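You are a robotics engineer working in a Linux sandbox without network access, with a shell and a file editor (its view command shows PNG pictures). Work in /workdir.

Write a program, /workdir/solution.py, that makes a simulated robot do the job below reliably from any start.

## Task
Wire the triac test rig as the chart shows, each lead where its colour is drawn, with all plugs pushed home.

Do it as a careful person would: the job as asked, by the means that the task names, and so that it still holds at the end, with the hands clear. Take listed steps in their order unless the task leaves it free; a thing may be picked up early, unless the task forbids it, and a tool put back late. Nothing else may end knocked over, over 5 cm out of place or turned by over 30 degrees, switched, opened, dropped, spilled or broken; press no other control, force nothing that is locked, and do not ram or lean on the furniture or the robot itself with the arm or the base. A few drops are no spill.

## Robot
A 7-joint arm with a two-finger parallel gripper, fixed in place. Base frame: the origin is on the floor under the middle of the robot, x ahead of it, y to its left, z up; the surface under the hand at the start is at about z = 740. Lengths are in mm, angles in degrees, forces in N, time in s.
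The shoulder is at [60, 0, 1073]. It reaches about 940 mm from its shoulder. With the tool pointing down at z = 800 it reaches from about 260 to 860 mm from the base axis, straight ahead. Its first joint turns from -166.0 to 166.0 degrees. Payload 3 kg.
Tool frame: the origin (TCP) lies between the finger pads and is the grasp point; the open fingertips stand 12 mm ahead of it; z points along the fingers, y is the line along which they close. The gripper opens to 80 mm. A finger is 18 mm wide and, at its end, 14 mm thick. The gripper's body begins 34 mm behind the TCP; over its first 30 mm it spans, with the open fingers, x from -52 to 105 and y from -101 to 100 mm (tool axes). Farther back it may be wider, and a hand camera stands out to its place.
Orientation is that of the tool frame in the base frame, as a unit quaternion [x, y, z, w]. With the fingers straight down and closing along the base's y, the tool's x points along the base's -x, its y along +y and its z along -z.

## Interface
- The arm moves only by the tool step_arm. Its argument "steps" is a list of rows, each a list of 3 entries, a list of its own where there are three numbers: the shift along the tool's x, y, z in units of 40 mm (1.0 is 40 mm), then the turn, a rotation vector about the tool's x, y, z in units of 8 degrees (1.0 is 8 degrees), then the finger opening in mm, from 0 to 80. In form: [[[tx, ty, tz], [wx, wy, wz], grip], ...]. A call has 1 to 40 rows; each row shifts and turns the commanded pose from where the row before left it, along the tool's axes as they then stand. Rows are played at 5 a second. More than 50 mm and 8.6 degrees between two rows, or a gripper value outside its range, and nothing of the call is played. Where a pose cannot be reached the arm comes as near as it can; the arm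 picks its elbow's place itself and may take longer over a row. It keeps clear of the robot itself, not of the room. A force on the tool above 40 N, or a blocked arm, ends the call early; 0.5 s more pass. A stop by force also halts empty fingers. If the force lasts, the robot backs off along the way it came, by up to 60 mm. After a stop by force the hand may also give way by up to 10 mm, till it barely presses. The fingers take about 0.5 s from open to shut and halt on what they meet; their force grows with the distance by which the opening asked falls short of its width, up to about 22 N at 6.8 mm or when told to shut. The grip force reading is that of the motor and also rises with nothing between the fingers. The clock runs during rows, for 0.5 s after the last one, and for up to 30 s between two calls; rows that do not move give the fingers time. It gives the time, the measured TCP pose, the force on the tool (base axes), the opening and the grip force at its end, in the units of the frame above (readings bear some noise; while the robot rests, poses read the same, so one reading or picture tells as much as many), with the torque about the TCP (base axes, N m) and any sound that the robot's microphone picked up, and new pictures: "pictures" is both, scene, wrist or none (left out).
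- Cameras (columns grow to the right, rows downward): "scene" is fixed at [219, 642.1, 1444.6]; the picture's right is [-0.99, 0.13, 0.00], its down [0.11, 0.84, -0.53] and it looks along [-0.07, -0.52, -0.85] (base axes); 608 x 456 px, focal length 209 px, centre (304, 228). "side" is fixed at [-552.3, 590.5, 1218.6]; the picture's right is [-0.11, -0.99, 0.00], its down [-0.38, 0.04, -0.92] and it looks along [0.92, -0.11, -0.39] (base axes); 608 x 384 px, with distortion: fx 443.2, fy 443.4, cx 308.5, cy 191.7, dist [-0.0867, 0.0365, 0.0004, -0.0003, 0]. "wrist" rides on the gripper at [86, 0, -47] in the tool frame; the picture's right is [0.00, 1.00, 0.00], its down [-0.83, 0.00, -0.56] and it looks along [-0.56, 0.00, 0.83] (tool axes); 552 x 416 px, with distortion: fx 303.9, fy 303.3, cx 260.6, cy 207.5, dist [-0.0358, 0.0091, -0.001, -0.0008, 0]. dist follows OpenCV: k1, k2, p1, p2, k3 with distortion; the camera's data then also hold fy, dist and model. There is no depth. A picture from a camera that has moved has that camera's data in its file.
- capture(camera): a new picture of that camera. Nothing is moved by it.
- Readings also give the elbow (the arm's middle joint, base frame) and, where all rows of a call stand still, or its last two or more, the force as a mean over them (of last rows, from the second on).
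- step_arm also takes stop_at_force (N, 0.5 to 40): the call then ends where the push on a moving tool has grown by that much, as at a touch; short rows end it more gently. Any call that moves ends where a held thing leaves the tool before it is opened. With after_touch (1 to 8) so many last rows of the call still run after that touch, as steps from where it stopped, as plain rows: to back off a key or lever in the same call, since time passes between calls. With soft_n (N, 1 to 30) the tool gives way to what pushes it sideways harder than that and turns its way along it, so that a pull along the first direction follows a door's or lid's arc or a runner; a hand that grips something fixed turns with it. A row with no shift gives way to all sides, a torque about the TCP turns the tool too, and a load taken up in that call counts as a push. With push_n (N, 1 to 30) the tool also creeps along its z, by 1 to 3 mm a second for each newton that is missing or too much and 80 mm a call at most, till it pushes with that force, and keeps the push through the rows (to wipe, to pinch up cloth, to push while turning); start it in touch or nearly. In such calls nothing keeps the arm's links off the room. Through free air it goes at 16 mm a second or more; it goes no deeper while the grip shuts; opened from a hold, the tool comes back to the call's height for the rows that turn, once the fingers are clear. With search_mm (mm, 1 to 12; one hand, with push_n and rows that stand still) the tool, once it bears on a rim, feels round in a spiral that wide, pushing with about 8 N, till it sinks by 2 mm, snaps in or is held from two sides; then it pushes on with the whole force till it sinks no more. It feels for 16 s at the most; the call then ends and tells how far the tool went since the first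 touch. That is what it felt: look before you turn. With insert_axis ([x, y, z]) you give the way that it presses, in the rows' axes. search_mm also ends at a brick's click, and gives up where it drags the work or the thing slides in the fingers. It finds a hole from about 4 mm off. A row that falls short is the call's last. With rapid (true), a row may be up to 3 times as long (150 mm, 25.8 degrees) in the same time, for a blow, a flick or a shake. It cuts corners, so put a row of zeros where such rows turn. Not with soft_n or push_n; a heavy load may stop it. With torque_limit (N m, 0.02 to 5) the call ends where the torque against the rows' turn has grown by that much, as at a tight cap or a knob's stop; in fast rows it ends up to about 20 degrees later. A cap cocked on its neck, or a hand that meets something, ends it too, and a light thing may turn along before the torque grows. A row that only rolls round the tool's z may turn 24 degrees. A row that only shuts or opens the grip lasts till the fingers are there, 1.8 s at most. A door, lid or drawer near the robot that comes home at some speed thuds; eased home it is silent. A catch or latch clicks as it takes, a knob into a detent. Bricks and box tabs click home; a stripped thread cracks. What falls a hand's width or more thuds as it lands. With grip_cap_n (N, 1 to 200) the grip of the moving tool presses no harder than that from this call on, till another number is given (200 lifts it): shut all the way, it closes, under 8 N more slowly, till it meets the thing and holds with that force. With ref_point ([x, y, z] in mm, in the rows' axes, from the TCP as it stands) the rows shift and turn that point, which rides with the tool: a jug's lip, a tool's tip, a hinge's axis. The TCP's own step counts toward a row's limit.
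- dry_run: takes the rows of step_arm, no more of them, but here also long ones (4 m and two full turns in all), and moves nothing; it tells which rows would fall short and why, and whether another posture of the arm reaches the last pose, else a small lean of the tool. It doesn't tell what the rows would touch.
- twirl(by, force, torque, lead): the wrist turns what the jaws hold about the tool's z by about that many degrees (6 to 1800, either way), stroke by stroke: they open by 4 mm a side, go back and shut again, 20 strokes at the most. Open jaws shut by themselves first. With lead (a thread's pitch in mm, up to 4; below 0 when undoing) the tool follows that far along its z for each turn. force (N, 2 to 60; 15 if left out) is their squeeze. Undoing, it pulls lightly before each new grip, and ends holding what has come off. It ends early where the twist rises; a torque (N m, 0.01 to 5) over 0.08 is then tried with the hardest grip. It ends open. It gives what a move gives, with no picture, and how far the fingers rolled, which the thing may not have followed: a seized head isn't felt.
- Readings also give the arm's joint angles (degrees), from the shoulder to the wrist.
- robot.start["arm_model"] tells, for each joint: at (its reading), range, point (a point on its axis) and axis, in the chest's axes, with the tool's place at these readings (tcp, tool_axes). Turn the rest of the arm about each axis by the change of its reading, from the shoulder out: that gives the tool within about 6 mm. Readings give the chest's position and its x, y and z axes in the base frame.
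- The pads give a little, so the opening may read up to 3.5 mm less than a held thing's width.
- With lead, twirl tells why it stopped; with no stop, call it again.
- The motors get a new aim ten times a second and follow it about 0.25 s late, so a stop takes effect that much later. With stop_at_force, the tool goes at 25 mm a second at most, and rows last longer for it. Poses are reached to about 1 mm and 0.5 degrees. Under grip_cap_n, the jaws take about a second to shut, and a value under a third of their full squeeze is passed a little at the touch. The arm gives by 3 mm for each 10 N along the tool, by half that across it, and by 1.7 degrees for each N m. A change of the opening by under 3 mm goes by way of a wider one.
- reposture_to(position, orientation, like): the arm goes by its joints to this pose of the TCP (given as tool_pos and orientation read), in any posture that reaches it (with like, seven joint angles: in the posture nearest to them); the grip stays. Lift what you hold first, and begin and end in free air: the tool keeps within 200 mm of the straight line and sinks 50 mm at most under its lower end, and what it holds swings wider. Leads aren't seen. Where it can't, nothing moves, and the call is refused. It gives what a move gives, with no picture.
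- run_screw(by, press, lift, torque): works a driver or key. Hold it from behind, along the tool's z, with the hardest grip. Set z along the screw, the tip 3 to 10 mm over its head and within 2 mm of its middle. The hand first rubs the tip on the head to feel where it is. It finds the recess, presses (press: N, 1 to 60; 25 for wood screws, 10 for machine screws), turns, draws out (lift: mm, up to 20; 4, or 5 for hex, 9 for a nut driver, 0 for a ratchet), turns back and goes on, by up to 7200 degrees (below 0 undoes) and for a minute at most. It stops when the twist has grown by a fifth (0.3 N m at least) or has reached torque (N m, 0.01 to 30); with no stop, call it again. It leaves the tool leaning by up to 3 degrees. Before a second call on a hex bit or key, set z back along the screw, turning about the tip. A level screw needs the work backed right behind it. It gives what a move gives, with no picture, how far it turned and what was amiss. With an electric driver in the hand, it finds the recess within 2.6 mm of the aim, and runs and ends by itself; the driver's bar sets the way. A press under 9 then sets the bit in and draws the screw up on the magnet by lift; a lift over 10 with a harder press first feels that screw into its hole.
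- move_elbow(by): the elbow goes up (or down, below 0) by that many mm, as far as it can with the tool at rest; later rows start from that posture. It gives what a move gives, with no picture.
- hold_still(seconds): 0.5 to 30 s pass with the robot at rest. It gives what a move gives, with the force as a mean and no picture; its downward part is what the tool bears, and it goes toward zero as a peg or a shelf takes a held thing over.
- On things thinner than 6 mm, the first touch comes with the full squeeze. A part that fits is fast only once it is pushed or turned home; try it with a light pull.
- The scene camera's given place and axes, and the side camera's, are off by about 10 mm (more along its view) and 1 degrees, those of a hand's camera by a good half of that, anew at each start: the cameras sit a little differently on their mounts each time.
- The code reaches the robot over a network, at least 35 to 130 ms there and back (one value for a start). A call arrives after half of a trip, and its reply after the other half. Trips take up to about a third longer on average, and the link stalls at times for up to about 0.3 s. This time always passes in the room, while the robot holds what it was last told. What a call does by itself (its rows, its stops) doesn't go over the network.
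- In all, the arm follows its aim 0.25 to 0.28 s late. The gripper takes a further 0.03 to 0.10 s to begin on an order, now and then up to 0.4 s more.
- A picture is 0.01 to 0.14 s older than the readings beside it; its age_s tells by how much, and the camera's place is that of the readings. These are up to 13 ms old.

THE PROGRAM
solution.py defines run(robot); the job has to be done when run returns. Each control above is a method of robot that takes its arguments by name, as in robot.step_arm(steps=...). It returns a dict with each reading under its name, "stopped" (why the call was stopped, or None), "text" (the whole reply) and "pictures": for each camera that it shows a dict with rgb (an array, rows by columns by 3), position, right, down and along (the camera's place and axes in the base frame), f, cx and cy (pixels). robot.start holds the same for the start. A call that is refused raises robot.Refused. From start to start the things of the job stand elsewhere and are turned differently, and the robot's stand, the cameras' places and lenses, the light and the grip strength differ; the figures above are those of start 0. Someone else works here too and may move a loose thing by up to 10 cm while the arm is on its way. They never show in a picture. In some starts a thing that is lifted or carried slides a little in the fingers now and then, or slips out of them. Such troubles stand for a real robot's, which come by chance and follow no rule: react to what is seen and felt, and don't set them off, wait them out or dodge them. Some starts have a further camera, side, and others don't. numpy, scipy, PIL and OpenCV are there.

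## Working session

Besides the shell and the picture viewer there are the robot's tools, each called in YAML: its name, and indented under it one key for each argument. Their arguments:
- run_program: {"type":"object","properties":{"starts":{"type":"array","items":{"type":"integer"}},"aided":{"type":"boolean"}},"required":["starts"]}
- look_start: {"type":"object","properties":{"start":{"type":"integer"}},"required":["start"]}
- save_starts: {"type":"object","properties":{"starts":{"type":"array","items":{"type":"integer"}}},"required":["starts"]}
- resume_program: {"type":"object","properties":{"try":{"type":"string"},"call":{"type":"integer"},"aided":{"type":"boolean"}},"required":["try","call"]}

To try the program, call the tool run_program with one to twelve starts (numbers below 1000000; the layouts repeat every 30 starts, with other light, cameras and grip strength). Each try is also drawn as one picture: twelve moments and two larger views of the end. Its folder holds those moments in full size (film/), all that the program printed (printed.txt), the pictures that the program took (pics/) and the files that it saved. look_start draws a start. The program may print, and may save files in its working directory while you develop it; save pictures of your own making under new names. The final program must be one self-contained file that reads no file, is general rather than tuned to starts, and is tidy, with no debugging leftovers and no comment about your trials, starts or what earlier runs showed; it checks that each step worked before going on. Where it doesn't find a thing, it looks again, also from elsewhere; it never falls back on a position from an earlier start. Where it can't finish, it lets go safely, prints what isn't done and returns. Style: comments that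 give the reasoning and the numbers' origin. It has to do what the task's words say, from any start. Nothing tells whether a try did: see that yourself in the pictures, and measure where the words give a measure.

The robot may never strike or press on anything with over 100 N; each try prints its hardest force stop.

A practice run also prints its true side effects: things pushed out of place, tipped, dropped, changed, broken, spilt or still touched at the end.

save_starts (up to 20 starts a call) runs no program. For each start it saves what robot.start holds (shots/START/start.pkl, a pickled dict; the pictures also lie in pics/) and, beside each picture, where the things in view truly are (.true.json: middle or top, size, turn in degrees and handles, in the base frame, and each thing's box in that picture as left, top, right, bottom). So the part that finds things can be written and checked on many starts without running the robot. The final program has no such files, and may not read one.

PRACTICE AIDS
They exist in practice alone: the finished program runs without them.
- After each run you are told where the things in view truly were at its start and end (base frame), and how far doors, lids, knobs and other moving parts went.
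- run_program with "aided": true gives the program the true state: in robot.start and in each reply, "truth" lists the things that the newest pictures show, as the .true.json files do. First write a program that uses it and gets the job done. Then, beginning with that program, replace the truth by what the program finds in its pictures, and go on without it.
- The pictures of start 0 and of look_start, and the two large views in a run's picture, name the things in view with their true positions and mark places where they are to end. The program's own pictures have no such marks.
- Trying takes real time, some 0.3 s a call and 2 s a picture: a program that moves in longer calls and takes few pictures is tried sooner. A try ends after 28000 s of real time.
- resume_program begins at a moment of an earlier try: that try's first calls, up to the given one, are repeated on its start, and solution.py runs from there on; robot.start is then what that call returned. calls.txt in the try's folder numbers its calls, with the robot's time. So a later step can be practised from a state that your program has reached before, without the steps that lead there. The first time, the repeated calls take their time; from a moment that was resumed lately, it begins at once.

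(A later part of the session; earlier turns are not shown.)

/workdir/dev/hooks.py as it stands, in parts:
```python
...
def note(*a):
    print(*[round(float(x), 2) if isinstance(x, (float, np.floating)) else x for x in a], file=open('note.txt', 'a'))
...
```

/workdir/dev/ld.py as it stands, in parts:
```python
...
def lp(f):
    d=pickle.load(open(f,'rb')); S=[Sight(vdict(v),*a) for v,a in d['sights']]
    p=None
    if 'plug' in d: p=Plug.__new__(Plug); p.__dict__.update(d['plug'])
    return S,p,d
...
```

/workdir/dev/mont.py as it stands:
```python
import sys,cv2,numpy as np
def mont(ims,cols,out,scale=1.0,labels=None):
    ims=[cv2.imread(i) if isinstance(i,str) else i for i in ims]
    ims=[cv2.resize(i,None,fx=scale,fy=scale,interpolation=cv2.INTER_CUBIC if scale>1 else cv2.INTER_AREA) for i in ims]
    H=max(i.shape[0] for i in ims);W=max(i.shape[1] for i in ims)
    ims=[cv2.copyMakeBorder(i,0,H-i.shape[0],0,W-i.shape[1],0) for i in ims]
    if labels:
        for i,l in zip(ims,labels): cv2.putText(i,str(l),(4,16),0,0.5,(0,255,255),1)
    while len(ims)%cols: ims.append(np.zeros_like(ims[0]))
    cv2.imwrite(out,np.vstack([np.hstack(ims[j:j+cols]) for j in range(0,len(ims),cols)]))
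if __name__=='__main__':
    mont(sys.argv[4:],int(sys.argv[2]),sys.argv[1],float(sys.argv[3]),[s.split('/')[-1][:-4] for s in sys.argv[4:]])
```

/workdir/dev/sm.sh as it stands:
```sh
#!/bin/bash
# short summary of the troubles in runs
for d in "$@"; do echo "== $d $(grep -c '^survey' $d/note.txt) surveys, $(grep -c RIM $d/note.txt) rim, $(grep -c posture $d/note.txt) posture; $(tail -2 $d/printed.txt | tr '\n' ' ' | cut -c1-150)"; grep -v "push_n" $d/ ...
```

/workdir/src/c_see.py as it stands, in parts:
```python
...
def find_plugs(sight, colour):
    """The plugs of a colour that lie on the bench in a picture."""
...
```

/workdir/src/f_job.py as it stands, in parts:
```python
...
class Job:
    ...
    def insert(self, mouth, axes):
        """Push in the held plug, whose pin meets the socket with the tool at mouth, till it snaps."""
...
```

run_program:
  starts: [102,105,107,108,111,112,113,115,116,117,118,119]

```text
start 102: the program ran to its end; ended at 790 s after 403 calls; force stops 0; side effects: none; picture: runs/019_start102/film.png
truly, at the start (base frame, mm): red lead middle [182.0, 397.0, 743.0]; red plug middle [207.0, 502.0, 746.0], turned -27.0 degrees; red plug middle [250.0, 480.0, 746.0], turned -27.0 degrees; yellow lead middle [336.0, 278.0, 743.0]; yellow plug middle [386.0, 374.0, 746.0], turned -40.0 degrees; yellow plug middle [423.0, 343.0, 746.0], turned -40.0 degrees; blue lead middle [68.0, 539.0, 743.0]; blue plug middle [159.0, 598.0, 746.0], turned -70.0 degrees; blue plug middle [175.0, 553.0, 746.0], turned -70.0 degrees; black lead middle [417.0, 215.0, 743.0]; black plug middle [464.0, 313.0, 746.0], turned -39.0 degrees; black plug middle [502.0, 283.0, 746.0], turned -39.0 degrees; white lead middle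 [298.0, 409.0, 743.0]; white plug middle [317.0, 516.0, 746.0], turned -23.0 degrees; white plug middle [361.0, 497.0, 746.0], turned -23.0 degrees; orange lead middle [513.0, 189.0, 743.0]
truly, at the end (base frame, mm): red lead middle [220.0, 554.0, 756.0]; red plug middle [271.0, 648.0, 774.0], turned -45.0 degrees; red plug middle [317.0, 602.0, 774.0], turned -45.0 degrees; yellow lead middle [257.0, 537.0, 766.0]; yellow plug middle [392.0, 527.0, 774.0], turned 135.0 degrees; yellow plug middle [242.0, 676.0, 774.0], turned -45.0 degrees; blue lead middle [373.0, 406.0, 767.0]; blue plug middle [467.0, 452.0, 774.0], turned -45.0 degrees; blue plug middle [421.0, 499.0, 774.0], turned 134.0 degrees; black lead middle [364.0, 437.0, 762.0]; black plug middle [496.0, 424.0, 774.0], turned 136.0 degrees; black plug middle [346.0, 573.0, 774.0], turned -45.0 degrees; white lead middle [515.0, 271.0, 765.0]; white plug middle [627.0, 292.0, 774.0], turned 136.0 degrees; white plug middle [524.0, 395.0, 774.0], turned -45.0 degrees; orange lead middle [502.0, 272.0, 756.0]
Done: all twelve plugs were seen home in their sockets.
t 790.1

start 105: the program ran to its end; ended at 726 s after 357 calls; force stops 0; side effects: none; picture: runs/019_start105/film.png
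truly, at the start (base frame, mm): red lead middle [448.0, 439.0, 744.0]; red plug middle [550.0, 409.0, 746.0], turned -116.0 degrees; red plug middle [530.0, 367.0, 746.0], turned -121.0 degrees; yellow lead middle [461.0, 203.0, 743.0]; yellow plug middle [589.0, 194.0, 746.0], turned -101.0 degrees; yellow plug middle [527.0, 149.0, 746.0], turned -95.0 degrees; blue lead middle [487.0, 496.0, 744.0]; blue plug middle [595.0, 515.0, 746.0], turned -93.0 degrees; blue plug middle [590.0, 467.0, 746.0], turned -95.0 degrees; black lead middle [500.0, 52.0, 743.0]; black plug middle [591.0, 109.0, 746.0], turned -71.0 degrees; black plug middle [607.0, 64.0, 746.0], turned -71.0 degrees; white lead middle [461.0, 240.0, 745.0]; white plug middle [546.0, 302.0, 746.0], turned -64.0 degrees; white plug middle [568.0, 265.0, 746.0], turned -72.0 degrees; orange lead middle [499.0, -120.0, 743.0]
truly, at the end (base frame, mm): red lead middle [548.0, 441.0, 756.0]; red plug middle [650.0, 467.0, 774.0], turned -90.0 degrees; red plug middle [650.0, 401.0, 774.0], turned -90.0 degrees; yellow lead middle [563.0, 398.0, 772.0]; yellow plug middle [650.0, 295.0, 774.0], turned 90.0 degrees; yellow plug middle [650.0, 507.0, 774.0], turned -90.0 degrees; blue lead middle [554.0, 224.0, 760.0]; blue plug middle [650.0, 189.0, 774.0], turned 90.0 degrees; blue plug middle [650.0, 255.0, 774.0], turned 90.0 degrees; black lead middle [562.0, 255.0, 756.0]; black plug middle [650.0, 361.0, 774.0], turned -90.0 degrees; black plug middle [650.0, 149.0, 774.0], turned -90.0 degrees; white lead middle [554.0, 29.0, 765.0]; white plug middle [650.0, -37.0, 774.0], turned 90.0 degrees; white plug middle [650.0, 109.0, 774.0], turned -90.0 degrees; orange lead middle [547.0, 38.0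, 756.0]
Done: all twelve plugs were seen home in their sockets.
t 726.0

start 107: the program ran to its end; ended at 789 s after 409 calls; force stops 0; side effects: none; picture: runs/019_start107/film.png
truly, at the start (base frame, mm): red lead middle [192.0, 626.0, 743.0]; red plug middle [273.0, 699.0, 746.0], turned -59.0 degrees; red plug middle [294.0, 656.0, 746.0], turned -61.0 degrees; yellow lead middle [366.0, 467.0, 743.0]; yellow plug middle [427.0, 555.0, 746.0], turned -41.0 degrees; yellow plug middle [461.0, 521.0, 746.0], turned -50.0 degrees; blue lead middle [155.0, 649.0, 744.0]; blue plug middle [180.0, 752.0, 746.0], turned -24.0 degrees; blue plug middle [223.0, 735.0, 746.0], turned -31.0 degrees; black lead middle [452.0, 387.0, 743.0]; black plug middle [488.0, 489.0, 746.0], turned -33.0 degrees; black plug middle [528.0, 463.0, 746.0], turned -33.0 degrees; white lead middle [305.0, 501.0, 744.0]; white plug middle [350.0, 604.0, 746.0], turned -36.0 degrees; white plug middle [384.0, 566.0, 746.0], turned -34.0 degrees; orange lead middle [540.0, 260.0, 743.0]
truly, at the end (base frame, mm): red lead middle [242.0, 688.0, 760.0]; red plug middle [317.0, 743.0, 774.0], turned -45.0 degrees; red plug middle [271.0, 790.0, 774.0], turned -44.0 degrees; yellow lead middle [263.0, 687.0, 762.0]; yellow plug middle [392.0, 668.0, 774.0], turned 135.0 degrees; yellow plug middle [243.0, 818.0, 774.0], turned -45.0 degrees; blue lead middle [372.0, 544.0, 755.0]; blue plug middle [421.0, 640.0, 774.0], turned -45.0 degrees; blue plug middle [467.0, 593.0, 774.0], turned -45.0 degrees; black lead middle [357.0, 582.0, 771.0]; black plug middle [346.0, 715.0, 774.0], turned -45.0 degrees; black plug middle [496.0, 565.0, 774.0], turned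 -45.0 degrees; white lead middle [509.0, 423.0, 762.0]; white plug middle [627.0, 433.0, 774.0], turned -45.0 degrees; white plug middle [524.0, 537.0, 774.0], turned 130.0 degrees; orange lead middle [514.0, 413.0, 756.0]
Done: all twelve plugs were seen home in their sockets.
t 789.2

start 108: the program ran to its end; ended at 832 s after 407 calls; force stops 0; side effects: none; picture: runs/019_start108/film.png
truly, at the start (base frame, mm): red lead middle [24.0, 460.0, 743.0]; red plug middle [68.0, 559.0, 746.0], turned -37.0 degrees; red plug middle [106.0, 530.0, 746.0], turned -37.0 degrees; yellow lead middle [226.0, 394.0, 743.0]; yellow plug middle [284.0, 485.0, 746.0], turned -45.0 degrees; yellow plug middle [318.0, 451.0, 746.0], turned -45.0 degrees; blue lead middle [47.0, 585.0, 743.0]; blue plug middle [112.0, 669.0, 746.0], turned -46.0 degrees; blue plug middle [145.0, 634.0, 746.0], turned -46.0 degrees; black lead middle [272.0, 287.0, 743.0]; black plug middle [314.0, 387.0, 746.0], turned -36.0 degrees; black plug middle [353.0, 359.0, 746.0], turned -36.0 degrees; white lead middle [159.0, 479.0, 743.0]; white plug middle [186.0, 583.0, 746.0], turned -27.0 degrees; white plug middle [228.0, 561.0, 746.0], turned -27.0 degrees; orange lead middle [351.0, 217.0, 743.0]
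truly, at the end (base frame, mm): red lead middle [82.0, 621.0, 756.0]; red plug middle [129.0, 719.0, 774.0], turned -45.0 degrees; red plug middle [176.0, 672.0, 774.0], turned -45.0 degrees; yellow lead middle [116.0, 610.0, 763.0]; yellow plug middle [251.0, 597.0, 774.0], turned 135.0 degrees; yellow plug middle [101.0, 747.0, 774.0], turned -45.0 degrees; blue lead middle [215.0, 497.0, 757.0]; blue plug middle [279.0, 569.0, 774.0], turned -45.0 degrees; blue plug middle [326.0, 523.0, 774.0], turned -45.0 degrees; black lead middle [215.0, 510.0, 762.0]; black plug middle [204.0, 644.0, 774.0], turned -45.0 degrees; black plug middle [354.0, 494.0, 774.0], turned 135.0 degrees; white lead middle [365.0, 344.0, 758.0]; white plug middle [382.0, 466.0, 774.0], turned -45.0 degrees; white plug middle [486.0, 363.0, 774.0], turned -45.0 degrees; orange lead middle [363.0, 341.0, 756.0]
Done: all twelve plugs were seen home in their sockets.
t 831.3

start 111: the program ran to its end; ended at 945 s after 480 calls; force stops 0; side effects: none; picture: runs/019_start111/film.png
truly, at the start (base frame, mm): red lead middle [136.0, 482.0, 743.0]; red plug middle [219.0, 552.0, 746.0], turned -63.0 degrees; red plug middle [241.0, 509.0, 746.0], turned -63.0 degrees; yellow lead middle [334.0, 413.0, 743.0]; yellow plug middle [394.0, 503.0, 746.0], turned -47.0 degrees; yellow plug middle [427.0, 468.0, 746.0], turned -47.0 degrees; blue lead middle [54.0, 605.0, 743.0]; blue plug middle [137.0, 673.0, 746.0], turned -64.0 degrees; blue plug middle [158.0, 630.0, 746.0], turned -64.0 degrees; black lead middle [393.0, 274.0, 743.0]; black plug middle [445.0, 369.0, 746.0], turned -41.0 degrees; black plug middle [481.0, 337.0, 746.0], turned -41.0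 degrees; white lead middle [212.0, 545.0, 743.0]; white plug middle [300.0, 608.0, 746.0], turned -67.0 degrees; white plug middle [319.0, 564.0, 746.0], turned -67.0 degrees; orange lead middle [490.0, 268.0, 743.0]
truly, at the end (base frame, mm): red lead middle [237.0, 619.0, 760.0]; red plug middle [317.0, 672.0, 774.0], turned 134.0 degrees; red plug middle [271.0, 719.0, 774.0], turned -45.0 degrees; yellow lead middle [255.0, 609.0, 766.0]; yellow plug middle [243.0, 747.0, 774.0], turned -45.0 degrees; yellow plug middle [392.0, 597.0, 774.0], turned -45.0 degrees; blue lead middle [369.0, 475.0, 758.0]; blue plug middle [421.0, 569.0, 774.0], turned -45.0 degrees; blue plug middle [467.0, 523.0, 774.0], turned -45.0 degrees; black lead middle [364.0, 506.0, 762.0]; black plug middle [495.0, 494.0, 774.0], turned 135.0 degrees; black plug middle [346.0, 644.0, 774.0], turned 135.0 degrees; white lead middle [503.0, 350.0, 764.0]; white plug middle [627.0, 363.0, 774.0], turned -45.0 degrees; white plug middle [523.0, 465.0, 774.0], turned 136.0 degrees; orange lead middle [505.0, 340.0, 756.0]
Done: all twelve plugs were seen home in their sockets.
t 944.5

start 112: the program ran to its end; ended at 989 s after 472 calls; force stops 0; side effects: none; picture: runs/019_start112/film.png
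truly, at the start (base frame, mm): red lead middle [279.0, 471.0, 743.0]; red plug middle [280.0, 579.0, 746.0], turned -14.0 degrees; red plug middle [327.0, 568.0, 746.0], turned -13.0 degrees; yellow lead middle [423.0, 382.0, 743.0]; yellow plug middle [457.0, 484.0, 746.0], turned -31.0 degrees; yellow plug middle [498.0, 459.0, 746.0], turned -31.0 degrees; blue lead middle [224.0, 556.0, 743.0]; blue plug middle [228.0, 664.0, 746.0], turned -15.0 degrees; blue plug middle [274.0, 651.0, 746.0], turned -15.0 degrees; black lead middle [525.0, 319.0, 743.0]; black plug middle [558.0, 421.0, 746.0], turned -31.0 degrees; black plug middle [599.0, 397.0, 746.0], turned -31.0 degrees; white lead middle [350.0, 508.0, 744.0]; white plug middle [421.0, 590.0, 746.0], turned -54.0 degrees; white plug middle [449.0, 551.0, 746.0], turned -54.0 degrees; orange lead middle [585.0, 245.0, 743.0]
truly, at the end (base frame, mm): red lead middle [302.0, 616.0, 756.0]; red plug middle [342.0, 719.0, 774.0], turned -45.0 degrees; red plug middle [388.0, 672.0, 774.0], turned -45.0 degrees; yellow lead middle [331.0, 609.0, 764.0]; yellow plug middle [463.0, 598.0, 774.0], turned 135.0 degrees; yellow plug middle [313.0, 747.0, 774.0], turned -45.0 degrees; blue lead middle [442.0, 473.0, 758.0]; blue plug middle [491.0, 569.0, 774.0], turned -45.0 degrees; blue plug middle [538.0, 523.0, 774.0], turned -45.0 degrees; black lead middle [434.0, 506.0, 761.0]; black plug middle [566.0, 494.0, 774.0], turned 135.0 degrees; black plug middle [417.0, 644.0, 774.0], turned -45.0 degrees; white lead middle [582.0, 370.0, 763.0]; white plug middle [697.0, 362.0, 774.0], turned -45.0 degrees; white plug middle [595.0, 466.0, 774.0], turned -45.0 degrees; orange lead middle [572.0, 349.0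, 764.0]
Done: all twelve plugs were seen home in their sockets.
t 988.6

start 113: the program ran to its end; ended at 928 s after 492 calls; force stops 0; side effects: none; picture: runs/019_start113/film.png
truly, at the start (base frame, mm): red lead middle [140.0, 553.0, 743.0]; red plug middle [170.0, 656.0, 746.0], turned -28.0 degrees; red plug middle [213.0, 634.0, 746.0], turned -28.0 degrees; yellow lead middle [240.0, 473.0, 743.0]; yellow plug middle [320.0, 546.0, 746.0], turned -54.0 degrees; yellow plug middle [339.0, 510.0, 746.0], turned -61.0 degrees; blue lead middle [52.0, 714.0, 743.0]; blue plug middle [141.0, 776.0, 746.0], turned -68.0 degrees; blue plug middle [158.0, 731.0, 746.0], turned -68.0 degrees; black lead middle [296.0, 422.0, 743.0]; black plug middle [393.0, 463.0, 746.0], turned -77.0 degrees; black plug middle [406.0, 417.0, 746.0], turned -82.0 degrees; white lead middle [188.0, 503.0, 745.0]; white plug middle [250.0, 593.0, 746.0], turned -43.0 degrees; white plug middle [278.0, 558.0, 746.0], turned -51.0 degrees; orange lead middle [519.0, 266.0, 743.0]
truly, at the end (base frame, mm): red lead middle [170.0, 693.0, 755.0]; red plug middle [247.0, 743.0, 774.0], turned -45.0 degrees; red plug middle [200.0, 790.0, 774.0], turned -45.0 degrees; yellow lead middle [183.0, 682.0, 758.0]; yellow plug middle [172.0, 818.0, 774.0], turned -45.0 degrees; yellow plug middle [322.0, 668.0, 774.0], turned -45.0 degrees; blue lead middle [300.0, 545.0, 757.0]; blue plug middle [350.0, 640.0, 774.0], turned -45.0 degrees; blue plug middle [397.0, 593.0, 774.0], turned -45.0 degrees; black lead middle [287.0, 582.0, 766.0]; black plug middle [275.0, 715.0, 774.0], turned -46.0 degrees; black plug middle [425.0, 565.0, 774.0], turned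 135.0 degrees; white lead middle [430.0, 423.0, 760.0]; white plug middle [453.0, 536.0, 774.0], turned -45.0 degrees; white plug middle [556.0, 433.0, 774.0], turned -45.0 degrees; orange lead middle [431.0, 413.0, 758.0]
Done: all twelve plugs were seen home in their sockets.
t 927.9

start 115: the program ran to its end; ended at 662 s after 324 calls; force stops 0; side effects: none; picture: runs/019_start115/film.png
truly, at the start (base frame, mm): red lead middle [80.0, 553.0, 743.0]; red plug middle [117.0, 648.0, 746.0], turned -44.0 degrees; red plug middle [152.0, 615.0, 746.0], turned -44.0 degrees; yellow lead middle [202.0, 407.0, 743.0]; yellow plug middle [273.0, 488.0, 746.0], turned -54.0 degrees; yellow plug middle [301.0, 449.0, 746.0], turned -54.0 degrees; blue lead middle [6.0, 501.0, 742.0]; blue plug middle [62.0, 593.0, 746.0], turned -45.0 degrees; blue plug middle [96.0, 559.0, 746.0], turned -44.0 degrees; black lead middle [345.0, 367.0, 743.0]; black plug middle [398.0, 461.0, 746.0], turned -43.0 degrees; black plug middle [433.0, 429.0, 746.0], turned -43.0 degrees; white lead middle [145.0, 491.0, 743.0]; white plug middle [207.0, 579.0, 746.0], turned -48.0 degrees; white plug middle [239.0, 543.0, 746.0], turned -48.0 degrees; orange lead middle [394.0, 305.0, 743.0]
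truly, at the end (base frame, mm): red lead middle [120.0, 669.0, 764.0]; red plug middle [211.0, 708.0, 774.0], turned -45.0 degrees; red plug middle [165.0, 754.0, 774.0], turned 135.0 degrees; yellow lead middle [146.0, 648.0, 760.0]; yellow plug middle [136.0, 783.0, 774.0], turned -45.0 degrees; yellow plug middle [286.0, 633.0, 774.0], turned -45.0 degrees; blue lead middle [265.0, 509.0, 758.0]; blue plug middle [315.0, 605.0, 774.0], turned -45.0 degrees; blue plug middle [361.0, 558.0, 774.0], turned -45.0 degrees; black lead middle [256.0, 542.0, 761.0]; black plug middle [390.0, 530.0, 774.0], turned 135.0 degrees; black plug middle [240.0, 680.0, 774.0], turned -45.0 degrees; white lead middle [402.0, 391.0, 766.0]; white plug middle [521.0, 398.0, 774.0], turned -45.0 degrees; white plug middle [418.0, 501.0, 774.0], turned 122.0 degrees; orange lead middle [401.0, 373.0, 758.0]
Done: all twelve plugs were seen home in their sockets.
t 661.8

start 116: the program ran to its end; ended at 1371 s after 927 calls; force stops 0; side effects: none; picture: runs/019_start116/film.png
truly, at the start (base frame, mm): red lead middle [129.0, 521.0, 743.0]; red plug middle [132.0, 631.0, 746.0], turned -15.0 degrees; red plug middle [178.0, 616.0, 746.0], turned -16.0 degrees; yellow lead middle [310.0, 438.0, 743.0]; yellow plug middle [331.0, 544.0, 746.0], turned -24.0 degrees; yellow plug middle [375.0, 524.0, 746.0], turned -24.0 degrees; blue lead middle [23.0, 719.0, 743.0]; blue plug middle [118.0, 771.0, 746.0], turned -75.0 degrees; blue plug middle [131.0, 724.0, 746.0], turned -75.0 degrees; black lead middle [331.0, 339.0, 743.0]; black plug middle [358.0, 444.0, 746.0], turned -27.0 degrees; black plug middle [401.0, 422.0, 746.0], turned -27.0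 degrees; white lead middle [158.0, 530.0, 744.0]; white plug middle [233.0, 607.0, 746.0], turned -57.0 degrees; white plug middle [260.0, 568.0, 746.0], turned -59.0 degrees; orange lead middle [443.0, 296.0, 743.0]
truly, at the end (base frame, mm): red lead middle [141.0, 706.0, 759.0]; red plug middle [200.0, 790.0, 774.0], turned -45.0 degrees; red plug middle [247.0, 743.0, 774.0], turned 97.0 degrees; yellow lead middle [310.0, 438.0, 743.0]; yellow plug middle [331.0, 544.0, 746.0], turned -24.0 degrees; yellow plug middle [375.0, 524.0, 746.0], turned -24.0 degrees; blue lead middle [23.0, 719.0, 743.0]; blue plug middle [118.0, 771.0, 746.0], turned -75.0 degrees; blue plug middle [131.0, 725.0, 746.0], turned -75.0 degrees; black lead middle [331.0, 340.0, 743.0]; black plug middle [357.0, 445.0, 746.0], turned -28.0 degrees; black plug middle [402.0, 421.0, 746.0], turned -29.0 degrees; white lead middle [372.0, 493.0, 762.0]; white plug middle [453.0, 537.0, 774.0], turned 135.0 degrees; white plug middle [469.0, 511.0, 785.0], turned 62.0 degrees; orange lead middle [434.0, 415.0, 778.0]
Not done: the yellow plug of socket 1 is not plugged in.
Not done: the black plug of socket 4 is not plugged in.
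Not done: the yellow plug of socket 5 is not plugged in.
Not done: the blue plug of socket 6 is not plugged in.
Not done: the blue plug of socket 7 is not plugged in.
Not done: the black plug of socket 8 is not plugged in.
Not done: the white plug of socket 12 is not plugged in.
t 1371.2

start 117: the program ran to its end; ended at 878 s after 460 calls; force stops 0; side effects: none; picture: runs/019_start117/film.png
truly, at the start (base frame, mm): red lead middle [171.0, 551.0, 744.0]; red plug middle [210.0, 653.0, 746.0], turned -35.0 degrees; red plug middle [246.0, 625.0, 746.0], turned -36.0 degrees; yellow lead middle [341.0, 436.0, 744.0]; yellow plug middle [377.0, 538.0, 746.0], turned -31.0 degrees; yellow plug middle [417.0, 514.0, 746.0], turned -34.0 degrees; blue lead middle [133.0, 702.0, 743.0]; blue plug middle [215.0, 772.0, 746.0], turned -63.0 degrees; blue plug middle [237.0, 729.0, 746.0], turned -63.0 degrees; black lead middle [392.0, 425.0, 743.0]; black plug middle [479.0, 488.0, 746.0], turned -66.0 degrees; black plug middle [497.0, 443.0, 746.0], turned -67.0 degrees; white lead middle [225.0, 515.0, 744.0]; white plug middle [288.0, 602.0, 746.0], turned -46.0 degrees; white plug middle [321.0, 568.0, 746.0], turned -48.0 degrees; orange lead middle [525.0, 280.0, 743.0]
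truly, at the end (base frame, mm): red lead middle [230.0, 696.0, 756.0]; red plug middle [317.0, 743.0, 774.0], turned -45.0 degrees; red plug middle [271.0, 790.0, 774.0], turned -45.0 degrees; yellow lead middle [258.0, 682.0, 762.0]; yellow plug middle [392.0, 668.0, 774.0], turned 135.0 degrees; yellow plug middle [242.0, 818.0, 774.0], turned -45.0 degrees; blue lead middle [379.0, 623.0, 761.0]; blue plug middle [467.0, 593.0, 774.0], turned -45.0 degrees; blue plug middle [421.0, 640.0, 774.0], turned 135.0 degrees; black lead middle [358.0, 578.0, 757.0]; black plug middle [346.0, 715.0, 774.0], turned -45.0 degrees; black plug middle [496.0, 565.0, 774.0], turned -45.0 degrees; white lead middle [504.0, 421.0, 764.0]; white plug middle [627.0, 433.0, 774.0], turned -45.0 degrees; white plug middle [524.0, 537.0, 774.0], turned 136.0 degrees; orange lead middle [516.0, 411.0, 756.0]
Done: all twelve plugs were seen home in their sockets.
t 877.8

start 118: the program ran to its end; ended at 814 s after 413 calls; force stops 0; side effects: none; picture: runs/019_start118/film.png
truly, at the start (base frame, mm): red lead middle [169.0, 507.0, 743.0]; red plug middle [199.0, 611.0, 746.0], turned -29.0 degrees; red plug middle [241.0, 588.0, 746.0], turned -29.0 degrees; yellow lead middle [318.0, 390.0, 743.0]; yellow plug middle [341.0, 495.0, 746.0], turned -25.0 degrees; yellow plug middle [385.0, 475.0, 746.0], turned -25.0 degrees; blue lead middle [133.0, 647.0, 743.0]; blue plug middle [211.0, 722.0, 746.0], turned -59.0 degrees; blue plug middle [235.0, 681.0, 746.0], turned -59.0 degrees; black lead middle [414.0, 362.0, 743.0]; black plug middle [465.0, 457.0, 746.0], turned -41.0 degrees; black plug middle [501.0, 425.0, 746.0], turned -41.0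 degrees; white lead middle [258.0, 520.0, 743.0]; white plug middle [317.0, 610.0, 746.0], turned -46.0 degrees; white plug middle [351.0, 575.0, 746.0], turned -46.0 degrees; orange lead middle [389.0, 269.0, 744.0]
truly, at the end (base frame, mm): red lead middle [197.0, 659.0, 756.0]; red plug middle [282.0, 708.0, 774.0], turned -45.0 degrees; red plug middle [235.0, 754.0, 774.0], turned -45.0 degrees; yellow lead middle [221.0, 646.0, 764.0]; yellow plug middle [357.0, 633.0, 774.0], turned 135.0 degrees; yellow plug middle [207.0, 783.0, 774.0], turned -45.0 degrees; blue lead middle [335.0, 511.0, 755.0]; blue plug middle [385.0, 605.0, 774.0], turned -45.0 degrees; blue plug middle [432.0, 558.0, 774.0], turned -45.0 degrees; black lead middle [327.0, 539.0, 762.0]; black plug middle [310.0, 679.0, 774.0], turned 137.0 degrees; black plug middle [459.0, 528.0, 774.0], turned -45.0 degrees; white lead middle [471.0, 379.0, 758.0]; white plug middle [489.0, 501.0, 774.0], turned -45.0 degrees; white plug middle [592.0, 398.0, 774.0], turned -45.0 degrees; orange lead middle [477.0, 370.0, 759.0]
Done: all twelve plugs were seen home in their sockets.
t 813.7

start 119: the program ran to its end; ended at 900 s after 440 calls; force stops 0; side effects: none; picture: runs/019_start119/film.png
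truly, at the start (base frame, mm): red lead middle [112.0, 600.0, 743.0]; red plug middle [192.0, 673.0, 746.0], turned -61.0 degrees; red plug middle [216.0, 631.0, 746.0], turned -61.0 degrees; yellow lead middle [257.0, 402.0, 744.0]; yellow plug middle [296.0, 503.0, 746.0], turned -33.0 degrees; yellow plug middle [334.0, 476.0, 746.0], turned -35.0 degrees; blue lead middle [25.0, 559.0, 744.0]; blue plug middle [43.0, 666.0, 746.0], turned -24.0 degrees; blue plug middle [88.0, 646.0, 746.0], turned -21.0 degrees; black lead middle [302.0, 356.0, 744.0]; black plug middle [363.0, 440.0, 746.0], turned -50.0 degrees; black plug middle [399.0, 409.0, 746.0], turned -47.0 degrees; white lead middle [144.0, 437.0, 743.0]; white plug middle [199.0, 530.0, 746.0], turned -43.0 degrees; white plug middle [234.0, 497.0, 746.0], turned -43.0 degrees; orange lead middle [422.0, 251.0, 743.0]
truly, at the end (base frame, mm): red lead middle [116.0, 658.0, 755.0]; red plug middle [165.0, 754.0, 774.0], turned -45.0 degrees; red plug middle [211.0, 708.0, 774.0], turned -45.0 degrees; yellow lead middle [147.0, 646.0, 761.0]; yellow plug middle [136.0, 783.0, 774.0], turned -45.0 degrees; yellow plug middle [286.0, 633.0, 774.0], turned -45.0 degrees; blue lead middle [270.0, 509.0, 769.0]; blue plug middle [361.0, 558.0, 774.0], turned -45.0 degrees; blue plug middle [315.0, 605.0, 774.0], turned 135.0 degrees; black lead middle [254.0, 549.0, 769.0]; black plug middle [390.0, 530.0, 774.0], turned -45.0 degrees; black plug middle [240.0, 680.0, 774.0], turned 134.0 degrees; white lead middle [396.0, 386.0, 758.0]; white plug middle [418.0, 501.0, 774.0], turned -45.0 degrees; white plug middle [521.0, 398.0, 774.0], turned 133.0 degrees; orange lead middle [402.0, 376.0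, 769.0]
Done: all twelve plugs were seen home in their sockets.
t 899.9
```

```bash
cd /workdir && grep -v "pic.*survey\|pic.*ready\|pic.*check" runs/019_start116/note.txt | cut -c1-170 | sed -n '3,200p' | awk 'NR>12 && NR<85'
```

```text
  picked [ 0.3 -1.  -0.4] 11.1 [-0.1  0.2 -0. ]
  pushed [-0.6 -2.7 -0.4] True [ 0.4 -0.9  0. ] [-0.4  0.   0.1]
survey t=137 blu(-279,-85,-29) blu(-237,-108,-30) whi(-93,-114,-28) whi(-71,-109,-63) yel(37,-95,21) yel(81,-78,21) bla(126,-147,17) bla(172,-133,17) ora(263,-87,0) ora(3
order ('orange', 'white', 'blue', 'yellow', 'black') {}
try [('orange', array([311.4, -86.8]), 1), ('orange', array([263.5, -87.4]), 0)]
  seen Plug orange [311.1 -86.5   5.6] 0.95 -0.1 0.92 3
  grasp along -4 skew 0 tilt 10 open 24 w 12 lift 1.0 cost 0.0 socket 9 place [ 276. -150.    6.]
    [pic 07 grasp]
  picked [-0.3  0.8 -1.4] 10.9 [-0.3  0.2 -0.1]
  pushed [-0.2  0.  -0.7] True [-1.1 -2.5  0.1] [-0.7  0.   0. ]
try [('orange', array([ 276., -150.]), 0)]
  seen Plug orange [ 259.9 -155.3    6.2] -59.32 -0.05 0.92 3
  grasp along -4 skew 0 tilt 10 open 24 w 12 lift 1.0 cost 0.0 socket 10 place None
    [pic 09 grasp]
  picked [-0.3  0.2  0.2] 10.8 [0.2 0.1 0. ]
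  pushed [-0.2 -0.2 -0.6] True [ 0.4 -1.1 -0.1] [-0.8  0.  -0.1]
survey t=236 blu(-279,-85,-29) blu(-238,-108,-29) whi(-94,-115,-26) whi(-72,-109,-64) yel(36,-96,21) yel(81,-78,20) bla(126,-148,17) bla(171,-133,18) taken 4
order ('white', 'blue', 'yellow', 'black') {}
try [('white', array([ -94. , -114.9]), -26), ('white', array([ -72.3, -109.2]), -64)]
  seen Plug white [ -93.8 -114.7    6.6] -25.5 -1.4 0.72 3
  grasp along -10 skew -24 tilt 10 open 33 w 12 lift 1.0 cost 4.5 socket 8 place [ 262. -150.    6.]
    [pic 12 grasp]
  picked [-0.4  1.1  0.2] 11.2 [-0.1  0.3 -0.1]
  RIM [  0.3 -14.3  -0.1]
  pushed [  0.3 -32.3  -0.1] False [ 0.2 -0.8  0.2] [-0.9  0.  -0.3]
    [pic 14 nosnap]
  put down  [ 132. -100.    6.] 11.1
check empty [0, 3, 4, 5, 6, 7, 8, 11] 0: 1:-13.7/-14.2 2:-14.2/-14.3 3: 4: 5: 6: 7: 8: 9:-14.3/-13.8 10:-14.2/-13.8 11:
survey t=320 blu(-279,-85,-29) blu(-238,-108,-30) yel(36,-95,20) yel(81,-78,21) bla(127,-147,11) whi(134,-86,3) whi(152,-71,-35) bla(174,-133,16) taken 4
order ('white', 'blue', 'yellow', 'black') {}
try [('white', array([152.3, -70.6]), -35), ('white', array([134.1, -86.2]), 3)]
  seen Plug white [149.7 -76.1   9.8] -35.59 -5.33 0.63 3
  seen Plug white [133.6 -86.9   6.5] 2.91 -0.38 0.74 3
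  grasp along -13 skew -12 tilt 10 open 28 w 12 lift 1.0 cost 3.8 socket 8 place [ 263. -150.    6.]
    [pic 17 grasp]
  picked [-1.6 -0.2  0.1] 10.9 [-0.1  0.2 -0. ]
  pushed [ 0.3 -0.8 -0.3] True [-0.2 -0.2 -1.7] [-0.9  0.  -0.3]
try [('white', array([ 263., -150.]), 0)]
    [pic 19 gone]
check empty [0, 3, 4, 5, 6, 7, 11] 0: 1:-13.6/-14.4 2:-13.8/-14.4 3: 4: 5: 6: 7: 8:-14.1/-15.7/-12.7 9:-14.1/-14.0 10:-14.5/-13.8 11:
survey t=410 blu(-280,-85,-29) blu(-238,-109,-30) yel(36,-95,20) yel(80,-78,20) bla(124,-150,17) bla(173,-133,16) taken 5
try []
REFIT white
  touched [-0.  -2.7 17.3]
  PICK FAILED [ 0.5 -3.8 17.6]
check empty [0, 3, 4, 5, 6, 7, 11] 0: 1:-13.5/-13.7 2:-13.2/-13.9/-14.0 3: 4: 5: 6: 7: 8:-14.4/-16.1/-13.0 9:-14.6/-13.9 10:-14.5/-13.8 11:
survey t=447 blu(-279,-85,-30) blu(-237,-109,-29) yel(36,-95,20) yel(81,-78,20) bla(125,-149,16) bla(173,-133,16) taken 5
try []
REFIT white
  touched [-0.2 -2.5 17.7]
  PICK FAILED [ 0.5 -3.7 17.5]
check empty [0, 3, 4, 5, 6, 7, 11] 0: 1:-13.5/-14.0 2:-13.8/-14.3 3: 4: 5: 6: 7: 8:-14.6/-16.6/-12.4 9:-14.3/-14.0 10:-14.2/-13.8 11:
survey t=488 blu(-279,-85,-29) blu(-237,-108,-29) yel(36,-95,21) yel(81,-78,20) bla(125,-150,17) bla(173,-133,16) taken 5
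try []
REFIT white
  touched [-1.1 -1.9 17.5]
  PICK FAILED [-0.9 -3.2 17.5]
check empty [0, 3, 4, 5, 6, 7, 11] 0: 1:-13.6/-13.7 2:-13.9/-13.9 3: 4: 5: 6: 7: 8:-14.1/-14.9/-14.2 9:-14.2/-13.7 10:-14.0/-13.3 11:
survey t=529 blu(-279,-85,-30) blu(-238,-109,-29) yel(36,-96,20) yel(80,-78,20) bla(125,-148,16) bla(174,-133,16) taken 5
try []
REFIT white
  touched [ 1.3 -3.3 17.8]
  PICK FAILED [ 1.2 -3.1 17.8]
check empty [0, 3, 4, 5, 6, 7, 11] 0: 1:-13.6/-14.1 2:-14.1/-14.3 3: 4: 5: 6: 7: 8:-14.0/-15.1/-13.9 9:-14.5/-13.8 10:-14.2/-13.5 11:
survey t=570 blu(-279,-85,-29) blu(-238,-108,-29) yel(36,-95,21) yel(81,-78,20) bla(125,-149,17) bla(173,-133,16) taken 5
try []
REFIT white
  touched [ 0.9 -3.2 17.9]
  PICK FAILED [ 0.9 -3.2 18. ]
check empty [0, 3, 4, 5, 6, 7, 11] 0: 1:-13.3/-13.7 2:-13.7/-13.7 3: 4: 5: 6: 7: 8:-14.1/-14.9/-11.7 9:-14.5/-13.9 10:-14.1/-13.7 11:
survey t=610 blu(-279,-85,-29) blu(-238,-108,-29) yel(36,-96,20) yel(81,-78,20) bla(125,-148,16) bla(173,-133,16) taken 5
try []
```

View /workdir/runs/019_start116/film.png

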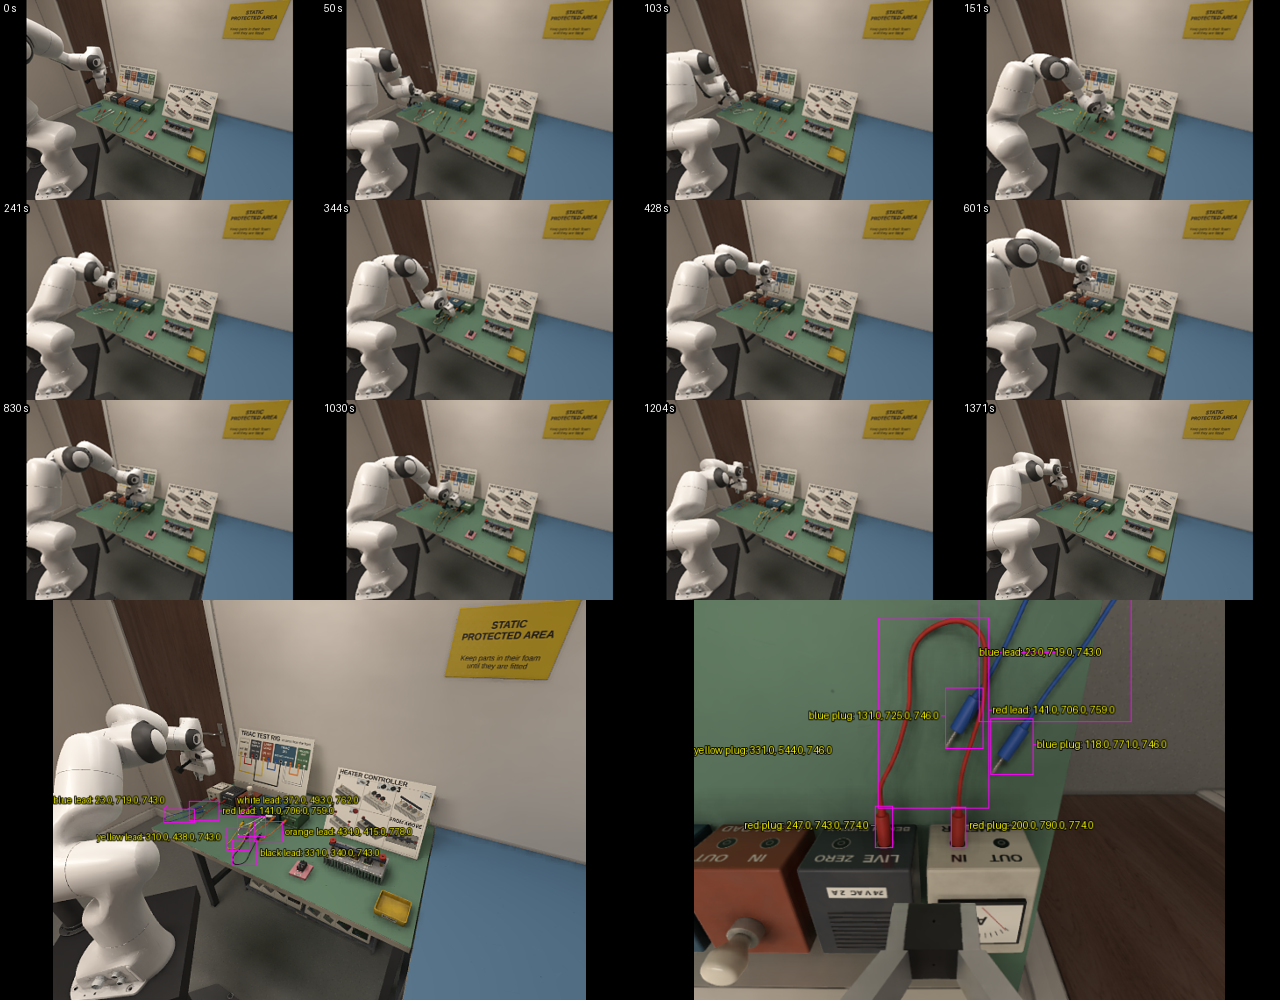

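```bash
cd /workdir && python - <<'E'
import sys; sys.path.insert(0,'dev')
from mont import *
d='runs/019_start116/'
a=[cv2.imread(d+n) for n in ('d11_survey.jpg','d16_survey.jpg')]
import glob
b=[cv2.imread(d+'d13_ready.jpg'),cv2.imread(d+'d18_ready.jpg'),cv2.imread(d+'d19_gone.jpg')[::-1,::-1]]
top=np.hstack(a); bot=np.hstack(b); top=cv2.copyMakeBorder(top,0,0,0,bot.shape[1]-top.shape[1],0)
cv2.imwrite('/tmp/m.png',np.vstack([top,bot]))
E
```

```text
(no output)
```

View /tmp/m.png

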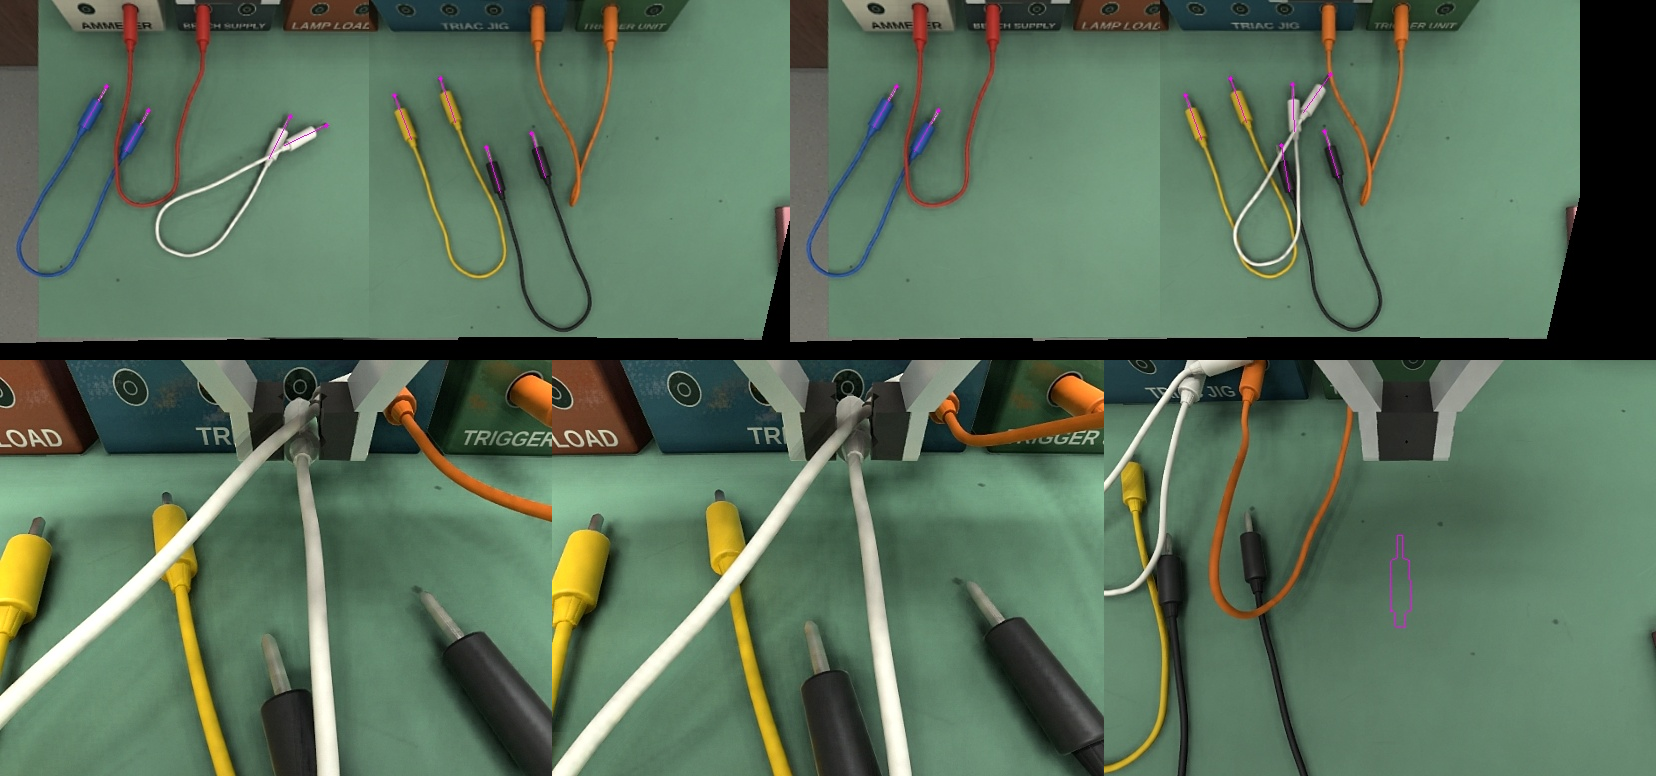

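```bash
cd /workdir && W=100 bash dev/sm.sh $(ls -d runs/019_* | grep -v 116) | grep -v "put down [^b]" | cut -c1-125; cat > /tmp/t4.py <<'E'
import sys; sys.path.insert(0,'dev')
from ld import *
for n in (12,17):
    S,p,d=lp(f'runs/019_start116/d{n}_grasp.pkl'); print(p.centre,p.heading,[(q.centre,round(q.heading),round(float(q.fit),2)) for q in find_plugs(S[0],'white')])
E
python /tmp/t4.py
```

```text
== runs/019_start102 8 surveys, 1 rim, 4 posture; Done: all twelve plugs were seen home in their sockets. t 790.1 
15: grasp along -12 skew 0 tilt 0 open 24 w 12 lift 4.3 cost 2.0 MOVE
114: grasp None MOVE
124: grasp None MOVE
126:REFIT yellow
128: t=696.3 [-272.1 -56.3 41.7] F[-0.6 -0.1 0. ] op 11.3 [] None ['heard: pop']
== runs/019_start105 7 surveys, 1 rim, 2 posture; Done: all twelve plugs were seen home in their sockets. t 726.0 
34: grasp along -4 skew 0 tilt 0 open 24 w 12 lift 4.3 cost 0.0 MOVE
57: SECOND PUSH [ 0.4 -4.5 -1.8]
== runs/019_start107 9 surveys, 1 rim, 1 posture; Done: all twelve plugs were seen home in their sockets. t 789.2 
15: grasp along -8 skew 0 tilt 0 open 24 w 12 lift 4.3 cost 1.0 MOVE
121:REFIT black
123: t=711.6 [ 86.6 -55.6 40.7] F[-0.1 0.8 -0.5] op 11.3 [] None ['heard: pop']
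124: t=722.8 [ 84. -77.2 290.1] F[-4.6 1.6 -5.5] op 11.3 ['stop_at_force'] stopped in row 14: the fo
== runs/019_start108 8 surveys, 1 rim, 4 posture; Done: all twelve plugs were seen home in their sockets. t 831.3 
19: SECOND PUSH [-0.3 -3.8 -0.3]
40: SECOND PUSH [-0.4 -4.5 -0.4]
103: grasp None MOVE
105: grasp None MOVE
107:DRAW OUT black
109: grasp None
119: grasp None MOVE
121: grasp None MOVE
123:DRAW OUT black
== runs/019_start111 11 surveys, 1 rim, 2 posture; Done: all twelve plugs were seen home in their sockets. t 944.5 
26: grasp None MOVE
28: grasp None MOVE
30:DRAW OUT black
41: grasp along -4 skew 0 tilt 0 open 24 w 12 lift 4.3 cost 0.0 MOVE
56: grasp None MOVE
64: grasp along 4 skew -12 tilt 0 open 28 w 12 lift 4.3 cost 3.5 MOVE
124: t=705.5 [ 6.7 -89.9 143.5] F[ 0.4 4.4 -4.6] op 10.8 ['stop_at_force'] stopped in row 9: the for
125: put down back [ 7.3 -84.6 6. ] 10.8
== runs/019_start112 10 surveys, 2 rim, 0 posture; Done: all twelve plugs were seen home in their sockets. t 988.6 
15: grasp along -4 skew 0 tilt 0 open 18 w 12 lift 4.3 cost 1.0 MOVE
37: SECOND PUSH [-0.1 -3. -1.4]
86: grasp None MOVE
88: grasp None MOVE
90:DRAW OUT white
108: grasp None MOVE
116: grasp None MOVE
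118:REFIT white
120: t=705.3 [126.5 -55.1 40.6] F[ 0.7 -0.3 -0.2] op 11.2 [] None ['heard: pop']
125: grasp None MOVE
133: grasp None MOVE
135:REFIT white
137: t=789.7 [125.6 -55.7 40.5] F[-0.3 0. 0.1] op 11.1 [] None ['heard: pop']
== runs/019_start113 10 surveys, 1 rim, 0 posture; Done: all twelve plugs were seen home in their sockets. t 927.9 
72: SECOND PUSH [-0. -5.3 -1.4]
83: t=490.5 [ 172.3 -137.6 109.4] F[-0. 5.4 -3.8] op 11.2 ['stop_at_force'] stopped in row 7: the fo
84: put down back [ 172.3 -135.1 6. ] 11.2
96: t=547.2 [ 172.1 -132.5 119.1] F[-0.5 5.4 -4.4] op 11.5 ['stop_at_force'] stopped in row 8: the f
97: put down back [ 174.3 -132.3 6. ] 11.5
98: push home white [272. -18.4 34. ]
110: t=611.5 [ 173.8 -128.5 131.7] F[-0.7 4. -3. ] op 11.4 ['stop_at_force'] stopped in row 8: the f
111: put down back [ 174.3 -130. 6. ] 11.4
112: push home white [272. -18.1 34. ]
119:DRAW OUT black
== runs/019_start115 6 surveys, 0 rim, 2 posture; Done: all twelve plugs were seen home in their sockets. t 661.8 
== runs/019_start117 8 surveys, 3 rim, 0 posture; Done: all twelve plugs were seen home in their sockets. t 877.8 
20: SECOND PUSH [-0.1 -6.7 2.2]
21: pushed [-0.3 -6.2 1.7] False [-1.2 0.1 -2.1] [ 0.2 0. -0.3]
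124: pushed [ -0.2 -25.7 -1.1] False [-0.1 0.5 -0.1] [ 0.3 0. -0.4]
127: push home yellow [-272. -16.5 34. ]
140: push home yellow [-272. -16.8 34. ]
144: push home yellow [-272. -16.5 34. ]
== runs/019_start118 9 surveys, 3 rim, 1 posture; Done: all twelve plugs were seen home in their sockets. t 813.7 
64: SECOND PUSH [-0.2 -4.7 -1.1]
90: SECOND PUSH [-0. -3.5 -0.2]
98: grasp along 4 skew 0 tilt 0 open 18 w 12 lift 4.3 cost 3.0 MOVE
103: t=599.5 [ 210.2 -133.2 128.4] F[ 0.3 -0. -0.6] op 11.2 ['stop_at_force'] stopped in row 7: the 
104: put down back [ 209.7 -137.5 6. ] 11.2
106: [pic 29 gone]
115: grasp None MOVE
117: grasp None MOVE
119:DRAW OUT orange
== runs/019_start119 9 surveys, 1 rim, 2 posture; Done: all twelve plugs were seen home in their sockets. t 899.9 
15: grasp along 4 skew 36 tilt 0 open 34 w 12 lift 4.3 cost 7.5 MOVE
70: grasp None MOVE
72:DRAW OUT black
126: grasp None MOVE
134: grasp None MOVE
136:REFIT yellow
138: t=812.6 [-272.2 -54.5 41.8] F[ 1. 0.6 -0.1] op 11.2 [] None ['heard: pop']
[ -93.82 -114.69    6.  ] -25.50077168422059 [(array([ -71.04, -108.78,    6.  ]), -63, 0.86), (array([ -93.77, -114.67,    6.  ]), -25, 0.75)]
[133.64 -86.87   6.  ] 2.9103168600530336 [(array([153.53, -69.29,   6.  ]), -34, 0.84), (array([133.54, -86.73,   6.  ]), 4, 0.74)]
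```

```bash
cd /workdir && python - <<'E'
import sys,re; sys.path.insert(0,'dev')
from mont import *
ims=[];lab=[]
for s in (102,107,112,119):
    L=open(f'runs/019_start{s}/note.txt').read().split('\n')
    for i,l in enumerate(L):
        if l.startswith('REFIT'):
            pic=[re.search(r'pic (\d+) survey',x) for x in L[:i]]; n=[m.group(1) for m in pic if m][-1]
            pl=[x for x in L[:i] if 'place [' in x][-1]
            ims.append(f'runs/019_start{s}/d{n}_survey.jpg'); lab.append(f'{s} {l} '+pl[pl.index('socket'):])
L=open('runs/019_start113/note.txt').read().split('\n')
n=[re.search(r'pic (\d+) survey',x) for x in L[:83]]; ims.append('runs/019_start113/d%s_survey.jpg'%[m.group(1) for m in n if m][-1]); lab.append('113 snag')
mont(ims,2,'/tmp/m.png',1.0,lab)
E
sed -n 108,135p runs/019_start107/note.txt | grep -v pic | cut -c1-140
```

```text
try [('red', array([-260., -150.]), 0)]
  seen Plug red [-242.  -136.2    6.5] 91.71 -0.56 0.93 3
  grasp along -4 skew 0 tilt 14 open 24 w 12 lift 1.0 cost 0.0 socket 1 place None
  RIM [-0.4  0.2 -0.3]
      t=675.3 [-231.3  -21.4   42.2] F[ 1.  -5.8  0.8] op 11.3 q[71, 66, 8, 61, -21, 43, 42] ['push_n', 'search_mm', 'insert_axis'] stopped 
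  pushed [ 0.5 -1.5  0.5] True [ 1.  -5.8  0.8] [ 0.3  0.  -0.5]
check empty [3] 0:-15.8/-15.2 1:-14.8/-14.9 2:-14.5/-14.9 3:-12.5/-14.7/-13.1 4:-15.4/-15.6/-15.1 5:-14.3/-14.6/-14.4/-14.1 6:-14.6/-14.5/-1
survey t=697  taken 11
try []
REFIT black
      t=711.6 [ 86.6 -55.6  40.7] F[-0.1  0.8 -0.5] op 11.3 q[44, 43, 8, 106, -18, 23, 21] [] None ['heard: pop']
      t=722.8 [ 84.  -77.2 290.1] F[-4.6  1.6 -5.5] op 11.3 q[38, 13, 16, 113, -8, 40, 14] ['stop_at_force'] stopped in row 14: the force on
  put down  [  89. -150.    6.] 11.3
check empty [7] 0:-16.0/-15.6 1:-15.8/-14.7 2:-15.5/-14.5 3:-13.9/-14.6/-12.6 4:-15.2/-16.1/-15.4 5:-15.0/-14.7/-15.3/-14.3 6:-14.7/-14.9/-1
survey t=749 bla(89,-149,-3) taken 11
try [('black', array([  89.3, -148.7]), -3)]
  seen Plug black [  89.4 -146.8    5.3] -3.31 -2.18 0.87 3
  grasp along -4 skew 0 tilt 10 open 24 w 12 lift 1.0 cost 0.0 socket 7 place None
```

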